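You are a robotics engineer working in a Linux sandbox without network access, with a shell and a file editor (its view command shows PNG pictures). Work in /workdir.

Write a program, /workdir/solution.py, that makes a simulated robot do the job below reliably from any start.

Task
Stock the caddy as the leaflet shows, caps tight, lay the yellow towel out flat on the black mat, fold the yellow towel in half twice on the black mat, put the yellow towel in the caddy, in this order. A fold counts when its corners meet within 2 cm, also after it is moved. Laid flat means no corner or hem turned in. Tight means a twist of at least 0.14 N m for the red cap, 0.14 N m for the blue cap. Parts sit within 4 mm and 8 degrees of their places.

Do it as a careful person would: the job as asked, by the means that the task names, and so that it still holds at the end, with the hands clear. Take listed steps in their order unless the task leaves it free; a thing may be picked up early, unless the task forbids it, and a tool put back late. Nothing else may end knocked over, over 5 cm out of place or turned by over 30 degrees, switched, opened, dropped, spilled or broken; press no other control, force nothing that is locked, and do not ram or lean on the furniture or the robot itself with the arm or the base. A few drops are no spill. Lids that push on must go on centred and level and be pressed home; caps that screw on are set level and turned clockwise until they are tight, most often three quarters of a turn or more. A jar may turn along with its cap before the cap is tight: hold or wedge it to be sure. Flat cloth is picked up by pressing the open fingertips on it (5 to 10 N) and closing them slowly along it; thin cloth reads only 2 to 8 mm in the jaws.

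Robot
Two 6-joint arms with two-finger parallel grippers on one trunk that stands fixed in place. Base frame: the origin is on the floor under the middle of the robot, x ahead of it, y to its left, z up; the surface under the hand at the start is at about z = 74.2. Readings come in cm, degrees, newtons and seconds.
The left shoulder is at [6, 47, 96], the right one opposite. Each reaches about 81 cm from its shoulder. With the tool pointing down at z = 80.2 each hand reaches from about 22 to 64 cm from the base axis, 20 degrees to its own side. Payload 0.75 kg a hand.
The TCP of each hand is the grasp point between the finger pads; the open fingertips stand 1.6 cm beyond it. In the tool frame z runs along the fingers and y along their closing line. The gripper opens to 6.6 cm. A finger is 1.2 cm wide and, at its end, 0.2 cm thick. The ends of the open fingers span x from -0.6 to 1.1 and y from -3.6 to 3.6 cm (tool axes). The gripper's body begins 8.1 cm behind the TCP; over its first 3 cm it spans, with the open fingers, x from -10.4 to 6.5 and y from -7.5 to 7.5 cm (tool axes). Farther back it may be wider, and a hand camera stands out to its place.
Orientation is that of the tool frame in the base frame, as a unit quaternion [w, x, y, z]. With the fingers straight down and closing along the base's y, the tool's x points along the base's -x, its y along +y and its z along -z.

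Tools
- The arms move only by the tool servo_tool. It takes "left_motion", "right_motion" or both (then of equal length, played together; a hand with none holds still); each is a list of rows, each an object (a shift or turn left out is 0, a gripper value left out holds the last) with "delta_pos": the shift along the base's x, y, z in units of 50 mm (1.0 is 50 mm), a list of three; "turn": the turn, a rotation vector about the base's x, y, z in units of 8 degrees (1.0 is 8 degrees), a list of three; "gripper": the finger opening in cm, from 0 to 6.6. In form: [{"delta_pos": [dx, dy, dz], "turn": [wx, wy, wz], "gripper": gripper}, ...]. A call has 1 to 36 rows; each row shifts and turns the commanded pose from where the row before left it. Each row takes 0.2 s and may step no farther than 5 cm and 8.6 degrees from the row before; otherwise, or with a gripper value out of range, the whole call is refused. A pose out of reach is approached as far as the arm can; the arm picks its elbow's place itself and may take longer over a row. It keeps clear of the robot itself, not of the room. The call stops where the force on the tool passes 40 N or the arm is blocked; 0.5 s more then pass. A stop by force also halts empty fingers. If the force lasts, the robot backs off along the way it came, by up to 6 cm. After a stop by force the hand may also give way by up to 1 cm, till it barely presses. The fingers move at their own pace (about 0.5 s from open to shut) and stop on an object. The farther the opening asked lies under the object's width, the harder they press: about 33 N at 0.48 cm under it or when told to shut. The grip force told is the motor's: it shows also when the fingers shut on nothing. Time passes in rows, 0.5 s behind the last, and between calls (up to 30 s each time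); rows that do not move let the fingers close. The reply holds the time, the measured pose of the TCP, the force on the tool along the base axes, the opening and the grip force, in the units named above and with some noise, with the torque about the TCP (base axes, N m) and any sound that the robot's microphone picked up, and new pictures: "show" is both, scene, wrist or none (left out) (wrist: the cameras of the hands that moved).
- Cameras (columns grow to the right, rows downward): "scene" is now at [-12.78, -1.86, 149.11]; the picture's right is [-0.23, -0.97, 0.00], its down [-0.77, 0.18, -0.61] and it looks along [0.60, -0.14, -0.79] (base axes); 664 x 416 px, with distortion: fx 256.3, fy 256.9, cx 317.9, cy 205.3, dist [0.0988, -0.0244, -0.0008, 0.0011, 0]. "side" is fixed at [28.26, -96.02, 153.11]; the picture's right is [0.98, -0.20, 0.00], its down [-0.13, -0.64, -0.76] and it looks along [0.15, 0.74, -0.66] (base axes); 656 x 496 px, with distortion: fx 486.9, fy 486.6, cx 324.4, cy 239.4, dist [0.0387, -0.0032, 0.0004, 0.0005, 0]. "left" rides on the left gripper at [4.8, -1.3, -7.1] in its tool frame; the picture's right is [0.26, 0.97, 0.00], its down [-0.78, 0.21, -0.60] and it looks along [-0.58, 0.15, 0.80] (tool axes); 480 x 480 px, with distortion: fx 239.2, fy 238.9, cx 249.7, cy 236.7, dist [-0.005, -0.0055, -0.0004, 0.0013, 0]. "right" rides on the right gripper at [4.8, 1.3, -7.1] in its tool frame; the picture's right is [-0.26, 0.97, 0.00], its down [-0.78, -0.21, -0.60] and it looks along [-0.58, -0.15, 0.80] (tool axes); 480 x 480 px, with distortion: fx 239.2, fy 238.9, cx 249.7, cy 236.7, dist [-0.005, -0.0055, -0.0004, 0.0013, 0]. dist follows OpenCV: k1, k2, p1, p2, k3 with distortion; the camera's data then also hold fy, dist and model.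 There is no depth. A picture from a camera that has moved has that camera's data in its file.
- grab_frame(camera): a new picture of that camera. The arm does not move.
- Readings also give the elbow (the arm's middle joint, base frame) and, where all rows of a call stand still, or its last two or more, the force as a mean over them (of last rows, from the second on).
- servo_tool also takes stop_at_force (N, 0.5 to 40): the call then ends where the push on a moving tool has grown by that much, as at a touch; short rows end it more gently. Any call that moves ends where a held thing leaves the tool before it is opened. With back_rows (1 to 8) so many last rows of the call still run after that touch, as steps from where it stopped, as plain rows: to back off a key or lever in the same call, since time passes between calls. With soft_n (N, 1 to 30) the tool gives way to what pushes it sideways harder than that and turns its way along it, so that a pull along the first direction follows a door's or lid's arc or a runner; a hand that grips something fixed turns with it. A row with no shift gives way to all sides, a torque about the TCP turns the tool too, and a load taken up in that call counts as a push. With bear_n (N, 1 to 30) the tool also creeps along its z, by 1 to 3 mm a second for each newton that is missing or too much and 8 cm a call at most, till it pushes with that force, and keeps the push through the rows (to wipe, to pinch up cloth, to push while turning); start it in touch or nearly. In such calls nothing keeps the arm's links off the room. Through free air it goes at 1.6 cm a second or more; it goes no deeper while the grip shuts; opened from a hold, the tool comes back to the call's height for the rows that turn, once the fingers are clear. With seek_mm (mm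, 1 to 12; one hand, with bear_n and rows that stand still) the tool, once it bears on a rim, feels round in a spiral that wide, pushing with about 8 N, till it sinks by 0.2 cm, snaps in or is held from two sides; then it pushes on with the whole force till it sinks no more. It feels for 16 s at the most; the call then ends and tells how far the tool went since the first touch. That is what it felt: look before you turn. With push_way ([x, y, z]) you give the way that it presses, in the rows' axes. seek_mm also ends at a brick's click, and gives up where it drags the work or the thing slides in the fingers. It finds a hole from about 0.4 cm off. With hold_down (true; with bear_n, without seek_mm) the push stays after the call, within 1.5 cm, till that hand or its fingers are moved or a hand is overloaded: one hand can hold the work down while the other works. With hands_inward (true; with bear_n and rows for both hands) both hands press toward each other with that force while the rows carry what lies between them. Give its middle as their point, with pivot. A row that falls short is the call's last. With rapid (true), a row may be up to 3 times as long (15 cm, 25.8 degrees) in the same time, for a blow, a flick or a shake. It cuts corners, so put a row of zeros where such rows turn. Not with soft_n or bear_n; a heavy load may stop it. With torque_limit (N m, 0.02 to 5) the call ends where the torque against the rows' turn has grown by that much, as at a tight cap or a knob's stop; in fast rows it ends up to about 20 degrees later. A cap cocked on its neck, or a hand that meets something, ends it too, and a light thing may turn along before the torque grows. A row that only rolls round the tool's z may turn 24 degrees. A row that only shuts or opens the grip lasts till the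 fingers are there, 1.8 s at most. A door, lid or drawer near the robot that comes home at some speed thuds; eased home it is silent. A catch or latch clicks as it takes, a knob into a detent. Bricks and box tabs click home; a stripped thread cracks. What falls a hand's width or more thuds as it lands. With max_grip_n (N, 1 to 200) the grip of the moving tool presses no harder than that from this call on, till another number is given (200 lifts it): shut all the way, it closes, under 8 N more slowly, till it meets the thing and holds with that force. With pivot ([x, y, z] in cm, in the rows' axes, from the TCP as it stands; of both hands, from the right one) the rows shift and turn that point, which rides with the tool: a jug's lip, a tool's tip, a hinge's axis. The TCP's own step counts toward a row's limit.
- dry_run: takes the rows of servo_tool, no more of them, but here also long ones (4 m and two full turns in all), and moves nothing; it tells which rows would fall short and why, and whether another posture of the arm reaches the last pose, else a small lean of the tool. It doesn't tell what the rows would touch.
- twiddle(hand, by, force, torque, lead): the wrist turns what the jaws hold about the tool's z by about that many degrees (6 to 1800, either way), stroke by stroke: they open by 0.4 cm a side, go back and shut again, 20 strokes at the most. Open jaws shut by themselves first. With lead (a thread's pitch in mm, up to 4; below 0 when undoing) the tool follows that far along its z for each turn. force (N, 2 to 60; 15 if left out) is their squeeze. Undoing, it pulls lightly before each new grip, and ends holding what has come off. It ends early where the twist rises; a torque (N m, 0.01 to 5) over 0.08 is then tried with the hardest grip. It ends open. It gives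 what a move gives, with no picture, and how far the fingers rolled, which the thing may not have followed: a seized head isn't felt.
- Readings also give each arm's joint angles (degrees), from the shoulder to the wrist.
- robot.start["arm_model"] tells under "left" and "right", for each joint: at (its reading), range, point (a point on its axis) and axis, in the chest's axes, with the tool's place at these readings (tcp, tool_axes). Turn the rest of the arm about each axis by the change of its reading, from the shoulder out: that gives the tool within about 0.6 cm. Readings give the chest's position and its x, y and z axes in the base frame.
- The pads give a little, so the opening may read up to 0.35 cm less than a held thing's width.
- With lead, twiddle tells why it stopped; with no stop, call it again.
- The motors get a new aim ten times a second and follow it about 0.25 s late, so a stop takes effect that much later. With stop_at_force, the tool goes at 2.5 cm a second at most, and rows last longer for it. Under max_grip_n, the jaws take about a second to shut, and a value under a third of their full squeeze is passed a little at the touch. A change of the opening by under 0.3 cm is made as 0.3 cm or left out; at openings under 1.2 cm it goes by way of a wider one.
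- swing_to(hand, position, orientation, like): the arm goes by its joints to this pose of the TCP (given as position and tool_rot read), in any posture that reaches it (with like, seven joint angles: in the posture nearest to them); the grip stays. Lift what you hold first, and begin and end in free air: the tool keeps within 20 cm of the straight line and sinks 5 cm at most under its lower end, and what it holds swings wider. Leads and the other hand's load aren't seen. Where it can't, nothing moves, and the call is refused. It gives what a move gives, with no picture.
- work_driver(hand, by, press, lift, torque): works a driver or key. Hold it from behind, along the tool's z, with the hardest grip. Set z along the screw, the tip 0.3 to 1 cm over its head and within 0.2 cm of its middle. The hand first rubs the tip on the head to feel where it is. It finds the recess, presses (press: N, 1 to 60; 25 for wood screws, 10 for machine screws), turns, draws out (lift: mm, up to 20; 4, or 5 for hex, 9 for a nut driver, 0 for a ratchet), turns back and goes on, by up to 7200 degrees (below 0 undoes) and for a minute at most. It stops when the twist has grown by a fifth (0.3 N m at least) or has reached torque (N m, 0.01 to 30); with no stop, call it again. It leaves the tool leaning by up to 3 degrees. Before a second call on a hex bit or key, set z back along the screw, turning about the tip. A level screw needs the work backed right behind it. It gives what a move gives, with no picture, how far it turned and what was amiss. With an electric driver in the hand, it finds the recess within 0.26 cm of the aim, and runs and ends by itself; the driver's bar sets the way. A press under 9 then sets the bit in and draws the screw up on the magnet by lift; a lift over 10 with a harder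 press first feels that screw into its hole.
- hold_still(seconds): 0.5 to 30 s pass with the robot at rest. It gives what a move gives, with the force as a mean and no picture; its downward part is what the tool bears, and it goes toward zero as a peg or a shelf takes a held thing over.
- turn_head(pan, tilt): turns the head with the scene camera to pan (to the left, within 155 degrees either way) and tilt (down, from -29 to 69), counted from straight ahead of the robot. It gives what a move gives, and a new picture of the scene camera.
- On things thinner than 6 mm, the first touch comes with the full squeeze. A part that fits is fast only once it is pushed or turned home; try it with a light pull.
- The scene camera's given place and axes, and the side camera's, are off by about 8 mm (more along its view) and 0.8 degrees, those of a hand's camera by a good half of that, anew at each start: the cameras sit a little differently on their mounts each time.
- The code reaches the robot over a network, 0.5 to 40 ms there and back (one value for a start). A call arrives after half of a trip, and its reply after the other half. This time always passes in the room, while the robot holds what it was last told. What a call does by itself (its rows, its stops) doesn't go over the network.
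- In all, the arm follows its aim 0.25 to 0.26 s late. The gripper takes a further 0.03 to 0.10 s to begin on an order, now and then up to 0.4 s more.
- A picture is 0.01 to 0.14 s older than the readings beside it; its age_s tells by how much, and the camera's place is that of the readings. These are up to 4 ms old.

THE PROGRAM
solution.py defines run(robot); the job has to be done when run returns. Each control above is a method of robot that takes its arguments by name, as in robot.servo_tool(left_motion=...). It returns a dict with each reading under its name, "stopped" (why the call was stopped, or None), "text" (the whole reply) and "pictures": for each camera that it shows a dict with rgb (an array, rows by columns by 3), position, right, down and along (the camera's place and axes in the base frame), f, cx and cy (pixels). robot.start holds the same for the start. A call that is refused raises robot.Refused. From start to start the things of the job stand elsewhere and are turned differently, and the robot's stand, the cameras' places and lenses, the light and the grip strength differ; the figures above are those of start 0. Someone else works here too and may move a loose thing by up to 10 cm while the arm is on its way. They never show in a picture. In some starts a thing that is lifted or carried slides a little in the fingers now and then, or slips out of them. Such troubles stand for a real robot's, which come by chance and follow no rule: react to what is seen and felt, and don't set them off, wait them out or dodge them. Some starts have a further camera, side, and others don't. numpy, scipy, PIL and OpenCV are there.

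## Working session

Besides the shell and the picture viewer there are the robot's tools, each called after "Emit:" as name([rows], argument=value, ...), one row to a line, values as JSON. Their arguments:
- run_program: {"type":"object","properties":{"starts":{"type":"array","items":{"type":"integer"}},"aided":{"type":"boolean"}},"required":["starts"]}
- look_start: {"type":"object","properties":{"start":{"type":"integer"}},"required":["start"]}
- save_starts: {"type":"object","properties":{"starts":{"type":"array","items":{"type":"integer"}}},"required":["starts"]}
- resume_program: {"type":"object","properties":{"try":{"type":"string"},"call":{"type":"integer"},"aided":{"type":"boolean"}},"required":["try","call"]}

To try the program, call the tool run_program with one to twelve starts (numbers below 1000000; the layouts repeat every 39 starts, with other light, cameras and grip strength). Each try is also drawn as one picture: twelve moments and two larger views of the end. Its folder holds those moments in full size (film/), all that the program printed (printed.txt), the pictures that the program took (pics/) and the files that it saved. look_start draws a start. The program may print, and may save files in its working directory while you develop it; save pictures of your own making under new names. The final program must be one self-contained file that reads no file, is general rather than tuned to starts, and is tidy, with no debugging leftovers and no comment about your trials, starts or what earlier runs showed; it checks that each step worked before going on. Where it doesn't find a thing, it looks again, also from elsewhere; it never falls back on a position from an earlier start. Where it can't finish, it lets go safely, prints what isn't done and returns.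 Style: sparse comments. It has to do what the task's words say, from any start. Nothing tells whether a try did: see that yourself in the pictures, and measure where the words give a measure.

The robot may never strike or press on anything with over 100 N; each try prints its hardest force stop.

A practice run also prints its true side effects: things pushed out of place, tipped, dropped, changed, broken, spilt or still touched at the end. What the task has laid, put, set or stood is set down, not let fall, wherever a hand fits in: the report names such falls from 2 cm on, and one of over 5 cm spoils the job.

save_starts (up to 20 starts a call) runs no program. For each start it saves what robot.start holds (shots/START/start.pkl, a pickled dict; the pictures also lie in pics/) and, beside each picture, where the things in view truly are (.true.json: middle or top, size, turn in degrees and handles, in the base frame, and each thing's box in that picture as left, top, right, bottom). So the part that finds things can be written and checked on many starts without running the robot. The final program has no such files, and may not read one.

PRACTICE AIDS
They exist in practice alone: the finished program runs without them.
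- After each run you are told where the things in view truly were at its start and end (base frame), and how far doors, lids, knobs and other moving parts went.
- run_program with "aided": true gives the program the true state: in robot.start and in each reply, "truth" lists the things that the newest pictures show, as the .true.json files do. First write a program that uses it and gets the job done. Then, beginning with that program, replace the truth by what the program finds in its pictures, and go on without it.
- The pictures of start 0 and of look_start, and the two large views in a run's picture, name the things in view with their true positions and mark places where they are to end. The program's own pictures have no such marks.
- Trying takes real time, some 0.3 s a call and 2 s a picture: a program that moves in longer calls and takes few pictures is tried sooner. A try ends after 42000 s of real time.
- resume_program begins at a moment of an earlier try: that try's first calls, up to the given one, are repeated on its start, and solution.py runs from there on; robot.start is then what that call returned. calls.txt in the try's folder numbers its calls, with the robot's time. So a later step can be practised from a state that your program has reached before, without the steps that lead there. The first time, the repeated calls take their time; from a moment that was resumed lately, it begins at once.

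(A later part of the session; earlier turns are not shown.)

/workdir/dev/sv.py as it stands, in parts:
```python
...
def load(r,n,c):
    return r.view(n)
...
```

```bash
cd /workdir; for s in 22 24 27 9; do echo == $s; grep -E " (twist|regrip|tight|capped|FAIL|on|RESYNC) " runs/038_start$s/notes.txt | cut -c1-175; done
```

```text
== 22
63 FAIL the blue bottle is not where it was
139 on [0.14 -0.01 -0.21] true [-0.10 0.10 7.90] yaw cap 174.0 bottle 70.0 tilt 1.0
141 twist 150 6 0.10 [-0.20 -0.38] -8 0 8 4.08  yaw cap 24.0 bottle 60.0 tilt 2.0
147 regrip [-0.29 0.25 0.00] 1.00 4.41 [-0.03 0.14 2.41] true [0.10 0.10 7.80] yaw cap 24.0 bottle 60.0 tilt 1.0
149 twist 304 6 0.09 [0.05 -0.10] -13 -1 9 4.08  yaw cap 77.0 bottle 51.0 tilt 1.0
157 regrip [-0.17 0.11 0.34] 1.00 4.10 [-0.03 -0.10 2.44] true [0.00 -0.10 7.60] yaw cap 77.0 bottle 51.0 tilt 0.0
159 twist 304 6 0.20 [0.09 0.02] -11 0 9 4.10  yaw cap 131.0 bottle 13.0 tilt 1.0
165 regrip [-0.03 0.25 0.35] 0.98 3.87 [0.02 -0.01 2.39] true [0.00 0.00 7.30] yaw cap 130.0 bottle 13.0 tilt 0.0
166 twist 40 14 0.20 [0.12 0.37] -2 -1 15 4.08  yaw cap 99.0 bottle -5.0 tilt 1.0
167 twist 40 14 0.33 [0.16 0.21] -1 -2 16 4.08  yaw cap 63.0 bottle -40.0 tilt 1.0
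167 tight 0.20 3.87 0.11
174 regrip [-0.49 0.37 0.65] 0.92 3.85 [-0.18 -0.13 2.39] true [0.00 0.00 7.40] yaw cap 63.0 bottle -40.0 tilt 0.0
175 twist 40 16 0.34 [-0.12 0.35] -5 0 16 4.08  yaw cap 39.0 bottle -65.0 tilt 0.0
176 twist 40 16 0.40 [0.00 0.17] -4 -1 17 4.08  yaw cap 0.0 bottle -103.0 tilt 0.0
176 tight 0.34 3.85 0.14
182 regrip [-0.31 0.35 0.64] 0.92 3.86 [-0.02 0.08 2.29] true [0.00 0.00 7.30] yaw cap 0.0 bottle -103.0 tilt 0.0
183 twist 40 18 0.39 [0.55 0.75] -6 -2 22 4.08  yaw cap -24.0 bottle -128.0 tilt 0.0
184 twist 40 18 0.44 [-0.07 -0.01] -14 -2 18 4.08  yaw cap -64.0 bottle -167.0 tilt 1.0
184 tight 0.39 3.86 0.13
190 regrip [-0.61 0.40 0.57] 0.95 3.89 [-0.03 -0.02 2.45] true [-0.10 0.00 7.30] yaw cap -64.0 bottle -167.0 tilt 1.0
191 twist 40 20 0.35 [0.61 0.80] -5 -1 22 4.08  yaw cap -84.0 bottle 173.0 tilt 0.0
192 twist 40 20 0.27 [-0.13 0.55] -6 -3 21 4.08  yaw cap -117.0 bottle 139.0 tilt 1.0
192 tight 0.27 3.89 0.08
198 regrip [0.00 0.00 0.00] 0.07 3.14 [0.19 -0.13 2.30] true [0.30 -0.20 7.30] yaw cap -117.0 bottle 139.0 tilt 6.0
199 twist 40 22 0.30 [0.19 0.53] -7 1 18 4.27  yaw cap -135.0 bottle 121.0 tilt 0.0
200 twist 40 22 -0.04 [-0.09 0.46] -1 -2 18 3.89  yaw cap -151.0 bottle 105.0 tilt 0.0
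200 tight -0.04 3.14 0.25
206 regrip [0.00 0.00 0.00] 0.08 2.71 [0.25 0.05 2.40] true [0.40 -0.20 7.30] yaw cap -158.0 bottle 98.0 tilt 6.0
207 RESYNC right stopped in row 7 (right hand): the force on the tool passed its limit at 40 N (the readings are from after the stop); the commanded pose is now the measured o
207 twist 40 24 -0.01 [-0.08 0.01] 1 0 3 4.35 stopped in row 7 (right hand): the force on the to yaw cap -164.0 bottle 92.0 tilt 5.0
208 RESYNC right stopped in row 7 (right hand): the held thing left the tool; the commanded pose is now the measured one
208 twist 40 24 0.02 [-0.06 -0.22] 1 1 -2 0.00 stopped in row 7 (right hand): the held thing left yaw cap -161.0 bottle 96.0 tilt 6.0
208 tight 0 2.71 -0.35
216 regrip [0.00 0.00 0.00] 0.05 1.59 [-1.68 0.92 2.35] true [0.00 -0.40 7.30] yaw cap -173.0 bottle 83.0 tilt 6.0
216 FAIL the red cap is not in the fingers
== 24
135 on [0.13 0.09 -0.44] true [0.00 0.00 7.90] yaw cap 31.0 bottle -113.0 tilt 1.0
137 twist 150 6 0.05 [-0.07 -0.01] 0 0 9 4.10  yaw cap -118.0 bottle -123.0 tilt 3.0
143 regrip [-0.29 0.26 -0.01] 0.98 4.36 [0.00 -0.13 2.33] true [0.00 0.00 7.80] yaw cap -119.0 bottle -124.0 tilt 1.0
145 twist 304 6 0.08 [-0.04 -0.19] -7 -1 6 4.08  yaw cap -63.0 bottle -132.0 tilt 0.0
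151 regrip [-0.09 0.14 0.31] 1.00 4.07 [0.11 -0.00 2.16] true [0.00 0.00 7.60] yaw cap -62.0 bottle -131.0 tilt 0.0
153 twist 304 6 0.16 [-0.11 0.22] -5 -1 8 4.08  yaw cap -6.0 bottle -167.0 tilt 0.0
159 regrip [0.21 0.32 0.17] 0.90 3.86 [-0.01 -0.07 2.25] true [0.00 0.10 7.30] yaw cap -7.0 bottle -167.0 tilt 0.0
160 twist 40 14 0.21 [0.09 -0.11] -7 -1 13 4.08  yaw cap -40.0 bottle 176.0 tilt 0.0
161 twist 40 14 0.24 [0.05 0.26] -1 0 17 4.08  yaw cap -79.0 bottle 137.0 tilt 0.0
161 tight 0.21 3.86 0.24
167 regrip [-0.22 0.23 0.40] 0.93 3.86 [-0.00 0.09 2.46] true [0.00 0.00 7.40] yaw cap -78.0 bottle 137.0 tilt 1.0
168 twist 40 16 0.15 [0.02 0.47] -5 -1 15 4.12  yaw cap -102.0 bottle 114.0 tilt 2.0
169 twist 40 16 0.29 [-0.02 0.39] -6 -2 19 4.12  yaw cap -134.0 bottle 82.0 tilt 1.0
169 tight 0.15 3.86 0.05
176 regrip [0.00 0.00 0.00] 0.08 3.06 [0.13 -0.23 2.26] true [0.40 0.00 7.30] yaw cap -134.0 bottle 82.0 tilt 6.0
177 twist 40 18 0.45 [0.18 0.24] -14 -1 17 4.28  yaw cap -165.0 bottle 50.0 tilt 0.0
178 twist 40 18 0.38 [0.42 0.36] -11 -1 21 4.28  yaw cap 154.0 bottle 10.0 tilt 0.0
178 tight 0.38 3.07 0.19
186 regrip [-0.19 0.05 1.25] 0.93 3.85 [0.14 0.19 2.51] true [0.00 0.00 7.40] yaw cap 149.0 bottle 5.0 tilt 1.0
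187 twist 40 20 0.18 [0.36 0.70] -9 0 19 4.10  yaw cap 121.0 bottle -23.0 tilt 0.0
188 twist 40 20 0.25 [0.12 0.42] -7 -3 18 4.10  yaw cap 85.0 bottle -59.0 tilt 1.0
188 tight 0.18 3.85 0.04
196 regrip [-0.61 0.20 0.86] 0.92 3.85 [0.10 0.02 2.39] true [0.00 0.00 7.40] yaw cap 88.0 bottle -56.0 tilt 1.0
197 twist 40 22 0.26 [0.35 0.90] -6 -1 25 4.12  yaw cap 61.0 bottle -83.0 tilt 1.0
198 twist 40 22 0.35 [0.16 0.42] -8 -2 22 4.12  yaw cap 22.0 bottle -123.0 tilt 1.0
198 tight 0.26 3.85 0.02
204 regrip [-0.44 0.24 0.76] 0.88 3.85 [-0.05 -0.01 2.39] true [0.00 0.00 7.40] yaw cap 21.0 bottle -123.0 tilt 1.0
205 twist 40 24 0.46 [0.37 0.96] -9 -1 28 4.12  yaw cap -1.0 bottle -145.0 tilt 0.0
206 twist 40 24 0.45 [0.30 0.26] -14 -3 25 4.10  yaw cap -41.0 bottle 175.0 tilt 0.0
206 tight 0.45 3.85 0.04
212 regrip [-0.51 0.11 0.76] 0.88 3.87 [0.06 -0.04 2.49] true [0.00 0.00 7.30] yaw cap -45.0 bottle 171.0 tilt 0.0
213 twist 40 24 0.53 [0.26 0.83] -9 -1 25 4.12  yaw cap -62.0 bottle 154.0 tilt 0.0
214 twist 40 24 0.50 [0.23 0.54] -11 -2 25 4.08  yaw cap -103.0 bottle 113.0 tilt 1.0
214 tight 0.50 3.87 0.00
214 FAIL the red cap doesn't get tight
== 27
138 on [0.31 -0.02 -0.66] true [0.00 0.00 7.90] yaw cap 26.0 bottle -145.0 tilt 0.0
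140 twist 150 6 0.04 [0.01 -0.33] -10 -2 9 4.03  yaw cap -123.0 bottle -154.0 tilt 3.0
146 regrip [-0.38 0.25 -0.08] 0.98 4.35 [0.12 -0.08 2.38] true [0.00 0.00 7.80] yaw cap -124.0 bottle -155.0 tilt 0.0
148 twist 304 6 0.09 [0.01 -0.03] -8 -2 8 4.08  yaw cap -67.0 bottle -162.0 tilt 0.0
155 regrip [0.07 0.27 0.19] 1.00 4.09 [-0.05 -0.00 2.40] true [0.00 0.00 7.60] yaw cap -67.0 bottle -163.0 tilt 1.0
157 twist 304 6 0.26 [0.00 -0.13] -12 -2 8 4.10  yaw cap -12.0 bottle 170.0 tilt 0.0
163 regrip [0.03 0.26 0.28] 1.00 3.90 [0.01 0.09 2.34] true [0.00 0.00 7.40] yaw cap -10.0 bottle 172.0 tilt 1.0
164 twist 40 14 0.16 [-0.04 0.44] -6 -2 14 4.08  yaw cap -38.0 bottle 151.0 tilt 1.0
165 twist 40 14 0.21 [0.00 0.40] -5 -2 15 4.08  yaw cap -72.0 bottle 117.0 tilt 0.0
165 tight 0.16 3.90 0.18
171 regrip [-0.55 0.22 0.55] 0.98 3.89 [-0.14 -0.04 2.47] true [0.00 0.00 7.40] yaw cap -72.0 bottle 116.0 tilt 0.0
172 twist 40 16 0.25 [0.13 0.25] -5 -1 14 4.08  yaw cap -94.0 bottle 94.0 tilt 1.0
173 twist 40 16 0.20 [-0.04 0.48] -6 -1 16 4.08  yaw cap -130.0 bottle 59.0 tilt 0.0
173 tight 0.20 3.89 -0.00
180 regrip [-0.52 0.22 0.86] 0.98 3.89 [0.05 0.07 2.35] true [0.10 0.00 7.30] yaw cap -128.0 bottle 60.0 tilt 1.0
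181 twist 40 18 0.26 [-0.04 0.52] -4 0 18 4.08  yaw cap -152.0 bottle 37.0 tilt 1.0
182 twist 40 18 0.51 [0.30 0.26] -5 -2 21 4.08  yaw cap 173.0 bottle 1.0 tilt 1.0
182 tight 0.26 3.89 0.04
188 regrip [-0.67 0.19 0.72] 1.00 3.91 [-0.03 -0.09 2.30] true [0.00 0.00 7.40] yaw cap 173.0 bottle 2.0 tilt 1.0
189 twist 40 20 0.26 [-0.01 0.46] -3 -1 19 4.08  yaw cap 149.0 bottle -22.0 tilt 0.0
190 twist 40 20 0.37 [-0.02 0.50] -5 -2 21 4.08  yaw cap 111.0 bottle -60.0 tilt 0.0
190 tight 0.26 3.91 0.00
198 regrip [-0.49 0.21 0.67] 0.95 3.90 [0.08 -0.22 2.36] true [0.00 0.00 7.30] yaw cap 110.0 bottle -62.0 tilt 1.0
199 twist 40 22 0.38 [0.06 0.73] -3 -2 23 4.08  yaw cap 89.0 bottle -82.0 tilt 0.0
200 twist 40 22 0.41 [0.06 0.29] -9 -4 22 4.08  yaw cap 52.0 bottle -119.0 tilt 0.0
200 tight 0.38 3.90 -0.00
206 regrip [-0.73 0.20 0.73] 0.95 3.89 [-0.11 0.17 2.60] true [0.10 0.00 7.30] yaw cap 52.0 bottle -120.0 tilt 0.0
207 twist 40 24 0.33 [-0.01 0.68] -6 -2 21 4.08  yaw cap 35.0 bottle -137.0 tilt 1.0
208 twist 40 24 0.21 [-0.10 0.48] -3 -1 23 4.01  yaw cap 12.0 bottle -159.0 tilt 0.0
208 tight 0.21 3.89 0.04
216 regrip [0.00 0.00 0.00] 0.07 2.95 [0.11 0.17 2.74] true [0.20 -0.10 7.40] yaw cap 12.0 bottle -160.0 tilt 4.0
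217 twist 40 24 0.09 [-0.18 0.41] -2 2 20 4.13  yaw cap -6.0 bottle -178.0 tilt 2.0
218 RESYNC right stopped in row 7 (right hand): the held thing left the tool; the commanded pose is now the measured one
218 twist 40 24 -0.02 [-0.12 0.22] 6 0 -4 0.00 stopped in row 7 (right hand): the held thing left yaw cap -2.0 bottle -173.0 tilt 5.0
218 tight 0 2.96 -0.95
218 FAIL the red cap doesn't get tight
== 9
134 on [0.10 0.07 -0.62] true [0.00 0.00 7.90] yaw cap -22.0 bottle -138.0 tilt 1.0
136 twist 150 6 0.08 [-0.07 0.33] 3 -1 10 4.06  yaw cap -171.0 bottle -147.0 tilt 3.0
142 regrip [-0.29 0.23 0.01] 1.00 4.38 [-0.03 -0.27 2.36] true [0.00 0.00 7.90] yaw cap -172.0 bottle -148.0 tilt 1.0
144 twist 304 6 0.06 [0.05 -0.11] -8 2 8 4.09  yaw cap -116.0 bottle -155.0 tilt 0.0
152 regrip [0.03 0.18 0.36] 1.00 4.13 [-0.18 -0.04 2.61] true [0.00 0.00 7.60] yaw cap -116.0 bottle -155.0 tilt 0.0
154 twist 304 6 0.27 [-0.15 -0.12] -12 2 8 4.12  yaw cap -60.0 bottle 173.0 tilt 1.0
162 regrip [-0.13 0.20 0.26] 1.00 3.89 [-0.02 -0.15 2.23] true [-0.10 0.00 7.40] yaw cap -60.0 bottle 173.0 tilt 1.0
163 twist 40 14 0.17 [0.23 0.45] -2 -1 15 4.08  yaw cap -93.0 bottle 150.0 tilt 1.0
164 twist 40 14 0.22 [0.08 0.45] -3 -1 16 4.08  yaw cap -133.0 bottle 111.0 tilt 1.0
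164 tight 0.17 3.89 0.24
171 regrip [-0.27 0.22 0.38] 1.00 3.90 [0.05 0.05 2.42] true [0.10 -0.10 7.30] yaw cap -133.0 bottle 111.0 tilt 1.0
172 twist 40 16 0.11 [0.15 0.49] 0 0 15 4.09  yaw cap -158.0 bottle 86.0 tilt 0.0
173 twist 40 16 0.29 [0.28 0.20] -4 -1 18 4.08  yaw cap 168.0 bottle 52.0 tilt 1.0
173 tight 0.11 3.90 -0.06
179 regrip [-0.50 0.10 0.90] 1.00 3.92 [0.03 0.07 2.50] true [0.00 -0.10 7.40] yaw cap 167.0 bottle 51.0 tilt 0.0
180 twist 40 18 0.17 [0.06 0.11] -5 1 14 4.09  yaw cap 146.0 bottle 30.0 tilt 0.0
181 twist 40 18 0.31 [0.19 0.52] -4 1 17 4.06  yaw cap 112.0 bottle -4.0 tilt 0.0
181 tight 0.17 3.92 -0.09
187 regrip [-0.50 0.35 0.95] 0.97 3.90 [0.06 0.07 2.60] true [0.10 0.00 7.30] yaw cap 112.0 bottle -4.0 tilt 1.0
188 twist 40 20 0.17 [0.09 0.53] -6 1 15 4.09  yaw cap 93.0 bottle -23.0 tilt 1.0
189 twist 40 20 0.51 [0.35 -0.05] -16 0 19 4.06  yaw cap 56.0 bottle -60.0 tilt 1.0
189 tight 0.17 3.90 -0.04
197 regrip [0.00 0.00 0.00] 0.40 2.88 [0.11 -0.18 2.48] true [0.30 -0.10 7.30] yaw cap 58.0 bottle -58.0 tilt 5.0
198 twist 40 22 0.45 [0.69 0.64] -11 2 22 4.28  yaw cap 25.0 bottle -91.0 tilt 0.0
199 twist 40 22 0.43 [0.70 0.29] -15 2 24 4.28  yaw cap -15.0 bottle -131.0 tilt 0.0
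199 tight 0.43 2.88 0.32
202 capped [-0.48 0.20 2.71] [-0.00 -0.02] 0.20 true [0.00 0.00 7.30] [1.23 0.01 -3.25] yaw cap -17.0 bottle -134.0 tilt 0.0
202 FAIL the red cap doesn't sit on its bottle
```

```bash
cd /workdir && tail -32 runs/038_start26/notes.txt | cut -c1-170; python3 - <<'EOF'
import pickle
L=pickle.load(open('/workdir/runs/038_start26/log.pkl','rb'))
last=None
for i,e in enumerate(L):
    for t in e['reply'].get('truth') or []:
        if t['name']=='blue sample bottle':
            c=(tuple(t['centre']),t.get('tilt'))
            if c!=last and i>80: print(i,e['call'],c,t.get('yaw'),e['reply'].get('clock'),e['reply'].get('left_position'),e['reply'].get('right_position'))
            last=c
print([t for t in L[0]['reply']['truth'] if t['name'] in('red cap','blue sample bottle')])
EOF
```

```text
91 survey red cap [0.20 -0.30 0.00] 0.96
91 survey blue cap [0.40 -0.40 0.00] 0.96
94 above right blue bottle coarse [-0.08 -0.09 0.34] 0.53 err [16.03 -52.51 1.36] 0.23
96 hover [16.04 -52.46 1.47] 0.27
98 above right blue bottle coarse [-0.27 -0.14 0.06] 0.56 err [15.97 -52.46 1.64] 0.17
100 hover [15.93 -52.41 1.98] 0.23
102 above right blue bottle coarse [-0.19 -0.06 0.14] 0.66 err [15.89 -45.54 1.56] 0.17
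104 above right blue bottle coarse [0.14 -0.63 0.20] 0.67 err [12.06 -50.47 1.50] 0.14
104 FAIL the blue bottle won't stay put
107 survey blue bottle [15.20 -51.10 1.70] 0.69
107 survey red cap [0.20 -0.30 0.00] 0.96
107 survey blue cap [0.40 -0.40 0.00] 0.96
110 above right blue bottle coarse [-0.19 -0.37 0.32] 0.55 err [16.39 -52.48 1.38] 0.18
112 hover [16.21 -52.55 1.48] 0.20
114 above right blue bottle coarse [0.12 -0.02 0.04] 0.67 err [15.83 -45.58 1.66] 0.20
116 above right blue bottle coarse [0.13 -0.64 0.08] 0.76 err [12.07 -50.46 1.62] 0.14
118 above right blue bottle coarse [0.11 -0.01 0.25] 0.58 err [15.34 -52.59 1.45] 0.10
118 FAIL the blue bottle won't stay put
121 survey blue bottle [15.20 -51.10 1.70] 0.69
121 survey red cap [0.20 -0.30 0.00] 0.96
121 survey blue cap [0.40 -0.40 0.00] 0.96
124 above right blue bottle coarse [0.12 -0.36 0.21] 0.54 err [16.08 -52.49 1.49] 0.14
126 hover [15.92 -52.37 2.01] 0.25
128 above right blue bottle coarse [0.22 -0.02 0.17] 0.69 err [15.98 -45.58 1.53] 0.17
130 above right blue bottle coarse [0.34 -0.19 -0.12] 0.52 err [16.86 -45.91 1.82] 0.14
132 hover [17.06 -46.05 1.98] 0.11
134 above right blue bottle coarse [0.23 0.13 0.07] 0.54 err [16.72 -45.98 1.63] 0.11
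136 hover [16.78 -46.33 1.73] 0.11
136 FAIL the blue bottle won't stay put
139 survey blue bottle [15.20 -51.10 1.70] 0.69
139 survey red cap [0.20 -0.30 0.00] 0.96
139 survey blue cap [0.40 -0.40 0.00] 0.96
[{'name': 'blue sample bottle', 'centre': [42.4, 27.7, 78.3], 'size': [4.8, 4.8, 8.6], 'yaw': -114.0, 'tilt': 0, 'foot_top_z': [74.0, 82.6]}, {'name': 'red cap', 'centre': [41.0, 18.7, 74.8], 'size': [4.2, 4.2, 1.6], 'yaw': -18.0, 'tilt': 0, 'foot_top_z': [74.0, 75.6]}]
```

```bash
cd /workdir && cat dev/trace.py; for s in 23 25 28 29 30 31 8; do echo == $s; grep -E " (OPT|state|tidied|LATE|FAIL|folded|stowed|RESYNC|kite|second) " runs/038_start$s/notes.txt | cut -c1-125; done
```

```text
import sys,re,json
# usage: trace.py run_start from to
for a in sys.argv[1:]:
    run,lo,hi=a.split(':'); print('==',run)
    last=None
    for l in open(f'/workdir/runs/{run}/notes.txt'):
        w=l.split()
        if not w[0].isdigit() or not int(lo)<=int(w[0])<=int(hi): continue
        if w[1][0]=='@':
            c=eval(l[l.rindex('own ')+4:]) or []
            print(w[0],w[1].ljust(9),(w[2] if w[2] in('left','right') else '').ljust(5),'  '.join('%5.1f %5.1f %4.1f'%(p[0],p[1],p[2]-74.2) for p in c))
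        elif w[1] in('find','grip','end','ends','open','FAIL','RESYNC','folded'): print(l.strip()[:130])
== 23
16 OPT {'rounds': 8, 'tries': 1, 'late': 800, 'iron1': 1, 'tuck': 1}
275 state 253.44 -14.04 [24.10 9.76 18.99 8.81] [85.36 142.07 135.05 119.27] 4.08 False None
290 kite 38.55 [45.50 -5.00 74.40] 80.23 115.76
313 kite 41.48 [50.50 6.50 74.40] -118.84 104.65
344 second [34.75 6.25 74.40] -5.23 125.70 29.68
370 state 805.69 6.14 [25.90 25.85 30.73 28.93] [123.95 97.64 110.50 130.96] 2.93 False None
385 kite 37.32 [40.50 4.75 74.40] -100.79 132.13
408 kite 33.11 [31.75 0.25 74.40] 78.45 111.67
431 kite 34.81 [40.25 2.00 74.40] -100.54 126.28
454 kite 39.36 [29.50 -6.00 74.40] 89.83 106.99
481 second [32.50 -0.50 74.40] 7.86 143.24 25.75
508 state 852.94 5.19 [24.31 31.14 26.00 32.85] [116.93 134.47 105.82 111.67] 1.10 True None
523 kite 43.15 [34.50 10.75 74.40] -95.92 121.02
546 kite 42.85 [38.25 -10.50 74.40] 73.57 134.47
578 second [36.25 -6.50 74.40] 15.69 154.93 29.18
605 state 962.25 5.71 [30.20 27.75 30.53 30.05] [144.99 133.89 105.24 119.27] 2.00 False None
615 RESYNC right ['right hand out of reach, approached as far as the arm can: row 7 (row 7: joint 2 at its end (1 is at the s
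653 tidied False 1051.19 5.44 [30.65 29.63 31.25 32.19] 1.87 open 0.97 top 75.7 own [[65.9,15.0,74.6],[33.7,12.0,74.7],[37.1,
683 state 1083.56 0.88 [31.25 32.04 30.76 31.27] [134.47 127.45 125.12 132.13] 1.39 True None
703 tidied True 1093.12 1.30 [31.77 31.56 30.76 32.02] 1.40 open 0.99 top 75.5 own [[59.6,8.9,74.6],[27.6,8.3,75.5],[28.2,-23
758 folded 558.94 1.45 [15.52 32.53 15.27 32.52] 0.95 [30.50 -19.75] [63.00 -18.25] [62.25 -3.00] [29.75 -4.25]
820 folded 230.31 -1.97 [16.16 14.00 13.50 11.96] 1.57 [36.75 -21.50] [50.75 -21.25] [50.75 -7.75] [39.00 -5.50]
845 stowed 223.06 [2.96 -1.74 0.00] 13.95
== 25
16 OPT {'rounds': 8, 'tries': 1, 'late': 800, 'iron1': 1, 'tuck': 1}
268 state 207.06 8.62 [22.32 15.50 17.20 4.19] [109.33 80.68 135.05 137.39] 1.80 False None
283 kite 39.68 [44.75 -6.50 74.40] 90.83 109.33
306 kite 39.43 [35.25 7.25 74.40] -91.53 115.18
338 second [33.75 2.25 74.40] -8.02 113.42 27.44
366 state 1050.12 0.00 [31.79 30.52 30.02 30.01] [129.21 142.65 117.51 119.27] 2.35 False None
386 tidied False 1051.50 1.19 [31.27 32.27 30.79 29.75] 2.06 open 0.97 top 76.7 own [[34.1,-16.1,75.1],[34.0,15.6,76.7],[65.2
415 state 1060.44 -0.54 [29.78 29.88 32.25 31.25] [146.16 124.53 125.12 117.51] 2.14 False None
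447 tidied False 1073.81 1.66 [29.53 32.25 31.31 31.56] 1.59 open 0.97 top 75.3 own [[64.5,-16.2,74.8],[63.8,15.6,74.1],[31.6
477 state 1072.00 0.51 [31.75 31.03 31.00 31.25] [122.78 144.99 126.28 125.12] 1.56 False None
497 tidied False 1071.88 0.50 [31.75 32.55 30.80 31.01] 1.63 open 0.97 top 76.6 own [[33.4,-16.8,74.3],[33.5,15.7,74.8],[65.1
526 state 1094.75 0.00 [31.75 33.00 31.50 32.50] [111.08 119.85 114.01 120.44] 0.75 False None
534 tidied True 1094.69 0.00 [31.75 33.00 31.50 32.50] 0.75 open 0.99 top 75.4 own [[64.0,-15.3,75.3],[64.2,16.2,74.8],[31.9,
566 state 1044.12 -1.47 [30.02 30.85 31.55 31.52] [128.04 125.70 113.42 124.53] 1.31 True None
586 tidied True 1055.44 -1.64 [31.06 31.79 31.55 31.52] 1.04 open 0.96 top 75.5 own [[58.6,-25.1,74.4],[59.7,7.3,74.8],[28.6,
641 folded 566.12 6.42 [15.63 32.75 14.00 34.34] 1.60 [32.50 -20.50] [65.00 -16.50] [64.75 -2.50] [30.50 -5.00]
703 folded 233.56 0.00 [15.52 11.25 14.56 15.07] 1.22 [38.75 -22.75] [50.00 -23.00] [53.00 -8.75] [38.00 -7.25]
703 FAIL the fold is not even
== 28
16 OPT {'rounds': 8, 'tries': 1, 'late': 800, 'iron1': 0, 'tuck': 1}
53 RESYNC right stopped in row 12 (right hand): it sank and bears again, or is held from two sides; the commanded pose is now
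271 state 230.19 -8.13 [20.43 14.56 17.75 6.73] [99.39 123.95 119.85 164.29] 2.04 False None
286 kite 36.37 [42.50 -4.00 74.40] 81.84 128.04
309 kite 39.53 [44.50 7.25 74.40] -82.04 113.42
337 second [52.50 11.00 74.40] -21.16 116.35 26.42
345 RESYNC left ['left hand out of reach, approached as far as the arm can: row 6 (row 6: joint 2 at its end (1 is at the sho
366 state 920.94 0.00 [29.85 27.50 27.54 31.55] [138.56 77.17 116.35 121.61] 1.83 False None
398 state 1098.44 -3.99 [31.39 33.34 31.03 31.62] [127.45 123.36 125.70 130.96] 1.30 True None
406 tidied True 1098.31 -4.04 [31.10 33.34 31.03 32.10] 1.30 open 1.0 top 75.5 own [[29.3,-28.4,75.0],[32.0,3.3,75.5],[63.8,0
442 folded 564.56 1.07 [15.55 32.77 15.00 33.75] 1.46 [32.00 -19.75] [64.75 -18.75] [64.50 -3.75] [30.75 -4.25]
504 folded 251.75 -1.55 [15.57 15.76 14.26 13.77] 1.92 [37.25 -22.00] [53.00 -21.50] [52.50 -7.25] [38.75 -6.50]
529 stowed 241.31 [-0.60 -1.93 0.00] 12.76
== 29
16 OPT {'rounds': 8, 'tries': 1, 'late': 800, 'iron1': 1, 'tuck': 1}
240 state 226.06 17.59 [23.83 15.05 17.68 5.06] [105.82 117.51 120.44 127.45] 2.61 False None
255 kite 40.07 [31.75 -6.00 74.40] 86.79 112.25
278 kite 42.13 [39.00 9.75 74.40] -95.26 129.79
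311 second [37.50 5.25 74.40] -4.39 105.24 31.14
339 state 1061.44 -1.76 [32.35 33.25 30.01 31.60] [111.67 127.45 108.75 106.41] 1.29 False None
349 RESYNC right ['right hand out of reach, approached as far as the arm can: row 7 (row 7: joint 2 at its end (1 is at the s
371 tidied True 1071.19 -1.91 [32.28 33.02 31.01 32.33] 0.84 open 0.98 top 75.3 own [[67.5,15.8,74.9],[66.3,-15.1,75.3],[34.3
401 state 1093.75 2.12 [31.54 32.52 32.04 32.55] [121.61 112.84 108.75 111.08] 0.87 True None
409 tidied True 1093.69 2.10 [31.54 32.52 32.04 32.55] 0.89 open 1.0 top 75.5 own [[61.6,8.5,74.9],[62.7,-23.6,75.3],[30.8,-2
465 folded 551.44 -0.65 [14.76 33.02 15.52 33.25] 1.06 [30.50 -18.00] [63.50 -19.25] [64.25 -3.75] [31.00 -3.25]
527 folded 217.50 0.00 [15.50 14.00 14.30 12.81] 1.56 [37.50 -21.25] [51.50 -21.25] [50.25 -7.00] [37.50 -5.75]
552 stowed 196.81 [2.05 -3.52 0.00] 12.62
== 30
16 OPT {'rounds': 8, 'tries': 1, 'late': 800, 'iron1': 0, 'tuck': 1}
234 state 206.00 -30.07 [17.69 10.11 18.05 12.20] [151.42 118.10 88.87 97.64] 2.53 False None
249 kite 40.92 [33.75 -7.75 74.40] 78.77 106.99
272 kite 43.83 [36.25 11.25 74.40] -94.07 71.91
305 second [36.75 6.00 74.40] -6.85 111.08 32.03
332 state 1013.56 -3.18 [31.75 32.80 31.00 28.59] [112.84 115.18 99.98 109.33] 1.35 False None
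340 tidied False 1012.75 -3.18 [31.47 33.03 30.75 28.82] 1.47 open 0.94 top 76.1 own [[68.1,16.9,74.5],[67.3,-14.7,74.7],[34.
369 state 964.69 0.00 [31.76 30.25 31.75 29.25] [121.02 92.37 95.30 119.27] 1.22 False None
377 tidied False 965.38 0.00 [31.76 30.25 31.50 29.51] 1.25 open 0.91 top 76.5 own [[36.4,16.3,74.5],[36.1,-16.1,74.3],[64.3,
406 state 1069.12 0.49 [31.75 31.76 31.50 32.00] [121.02 117.51 111.08 119.85] 1.05 False None
414 tidied True 1069.44 0.49 [31.75 32.02 31.25 32.00] 1.05 open 0.98 top 75.5 own [[66.3,15.5,75.5],[66.4,-15.5,75.3],[34.6,
444 state 1082.38 0.86 [31.26 32.27 32.27 31.81] [121.61 114.01 110.50 121.02] 1.12 True None
464 tidied True 1092.25 0.00 [32.01 32.00 32.75 32.25] 0.78 open 1.0 top 75.4 own [[63.0,8.1,75.4],[63.5,-23.7,75.1],[31.3,-2
499 folded 551.00 -1.06 [15.75 32.25 15.02 32.77] 0.92 [29.50 -18.75] [61.75 -19.00] [62.50 -4.00] [29.75 -3.00]
532 RESYNC left stopped in row 7 (left hand): the force on the tool passed its limit at 40 N (the readings are from after the
571 folded 226.44 0.00 [15.50 13.51 14.25 14.11] 1.46 [37.25 -20.75] [50.75 -21.25] [51.00 -7.00] [37.00 -5.25]
596 stowed 198.88 [1.86 -2.82 0.00] 11.50
== 31
16 OPT {'rounds': 8, 'tries': 1, 'late': 800, 'iron1': 1, 'tuck': 0}
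213 state 238.44 7.77 [25.03 13.81 17.11 5.59] [117.51 122.78 105.24 127.45] 5.36 False None
228 kite 34.96 [44.25 -1.50 74.40] 79.80 117.51
244 RESYNC right ['right hand out of reach, approached as far as the arm can: row 6 (row 6: joint 2 at its end (1 is at the s
251 kite 39.44 [38.50 7.75 74.40] -89.80 113.42
280 second [35.00 8.50 74.40] -9.48 105.24 29.50
308 state 853.88 4.71 [27.36 29.07 28.86 29.21] [116.93 81.85 102.31 129.21] 2.39 False None
323 kite 35.32 [39.75 2.50 74.40] -84.99 147.33
346 kite 38.93 [38.50 -6.50 74.40] 82.21 118.10
369 kite 42.01 [36.00 9.75 74.40] -96.85 119.85
399 second [38.25 7.00 74.40] 5.47 136.22 27.94
427 state 1015.62 -2.05 [30.26 30.10 29.53 32.16] [145.58 98.22 139.15 115.76] 2.03 False None
459 tidied True 1011.81 -1.08 [30.76 30.07 30.00 31.37] 1.36 open 0.93 top 76.1 own [[64.9,-13.4,75.1],[67.1,15.7,74.1],[35.3
489 state 1066.19 -1.91 [30.30 32.10 30.78 31.56] [135.64 137.98 127.45 122.19] 1.37 True None
497 tidied True 1066.12 -1.91 [30.54 32.06 30.76 31.30] 1.39 open 0.97 top 75.8 own [[58.7,-36.3,74.3],[60.7,-4.4,74.3],[28.8
553 folded 555.06 4.26 [15.95 31.89 15.03 33.33] 0.85 [33.25 -21.75] [65.00 -18.75] [64.00 -3.75] [30.75 -6.00]
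614 folded 290.56 0.00 [16.00 15.51 16.50 15.00] 2.70 [35.25 -23.50] [50.75 -24.00] [50.50 -7.50] [35.50 -7.50]
639 stowed 189.75 [0.13 -1.14 0.00] 11.38
== 8
16 OPT {'rounds': 8, 'tries': 1, 'late': 800, 'iron1': 1, 'tuck': 1}
256 state 208.94 -10.89 [22.32 11.19 13.50 7.63] [105.82 150.84 150.84 132.13] 2.88 False None
271 kite 37.72 [38.75 -5.25 74.40] 94.44 122.19
294 kite 40.57 [43.25 8.00 74.40] -108.02 111.08
325 second [37.50 3.75 74.40] -6.65 119.27 26.88
354 state 832.56 -2.18 [27.19 29.53 26.78 27.54] [121.02 105.82 118.68 130.96] 3.95 False None
369 kite 36.95 [45.75 3.75 74.40] -110.72 147.92
392 kite 36.98 [42.25 -4.25 74.40] 91.95 110.50
415 kite 41.05 [34.00 8.50 74.40] -89.87 108.16
446 second [29.75 1.25 74.40] -0.78 114.59 30.50
473 state 991.88 -1.91 [30.00 30.30 28.29 31.69] [135.05 83.02 129.79 116.35] 1.81 False None
505 tidied False 996.44 -2.58 [30.50 30.53 28.80 31.89] 1.40 open 0.93 top 76.2 own [[64.5,-14.6,75.0],[34.2,-13.0,75.7],[34.
535 state 1061.88 -2.10 [31.32 32.52 31.30 29.77] [119.27 130.38 108.16 149.09] 2.25 False None
567 tidied False 1077.94 -2.20 [30.30 32.53 31.27 32.00] 1.34 open 0.99 top 75.1 own [[31.7,-14.7,75.0],[63.9,-16.9,74.3],[66
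596 state 1067.75 0.00 [31.25 32.51 29.00 31.89] [125.70 125.12 133.30 112.84] 2.29 False None
628 tidied True 1063.94 0.00 [31.25 32.51 30.25 31.80] 1.12 open 0.98 top 75.8 own [[65.7,-15.8,74.4],[33.3,-14.3,74.9],[34.3
669 state 1077.31 1.40 [30.53 32.00 31.58 31.04] [128.62 120.44 136.22 121.61] 1.32 True None
693 tidied True 1089.62 0.60 [31.52 32.25 31.81 31.25] 1.37 open 0.98 top 76.1 own [[59.8,-34.6,74.5],[27.6,-33.8,75.5],[28.1
705 RESYNC left stopped in row 4 (left hand): the held thing left the tool; the commanded pose is now the measured one
705 RESYNC right stopped in row 4 (left hand): the held thing left the tool; the commanded pose is now the measured one
760 folded 550.94 2.01 [15.57 32.06 14.75 33.52] 1.14 [31.50 -22.00] [63.50 -20.00] [63.50 -5.25] [30.00 -6.50]
822 folded 235.25 -1.91 [15.55 11.77 14.88 12.59] 2.67 [36.00 -24.00] [47.75 -24.75] [49.75 -10.00] [37.25 -8.50]
847 stowed 201.69 [3.14 -1.78 0.00] 11.33
```

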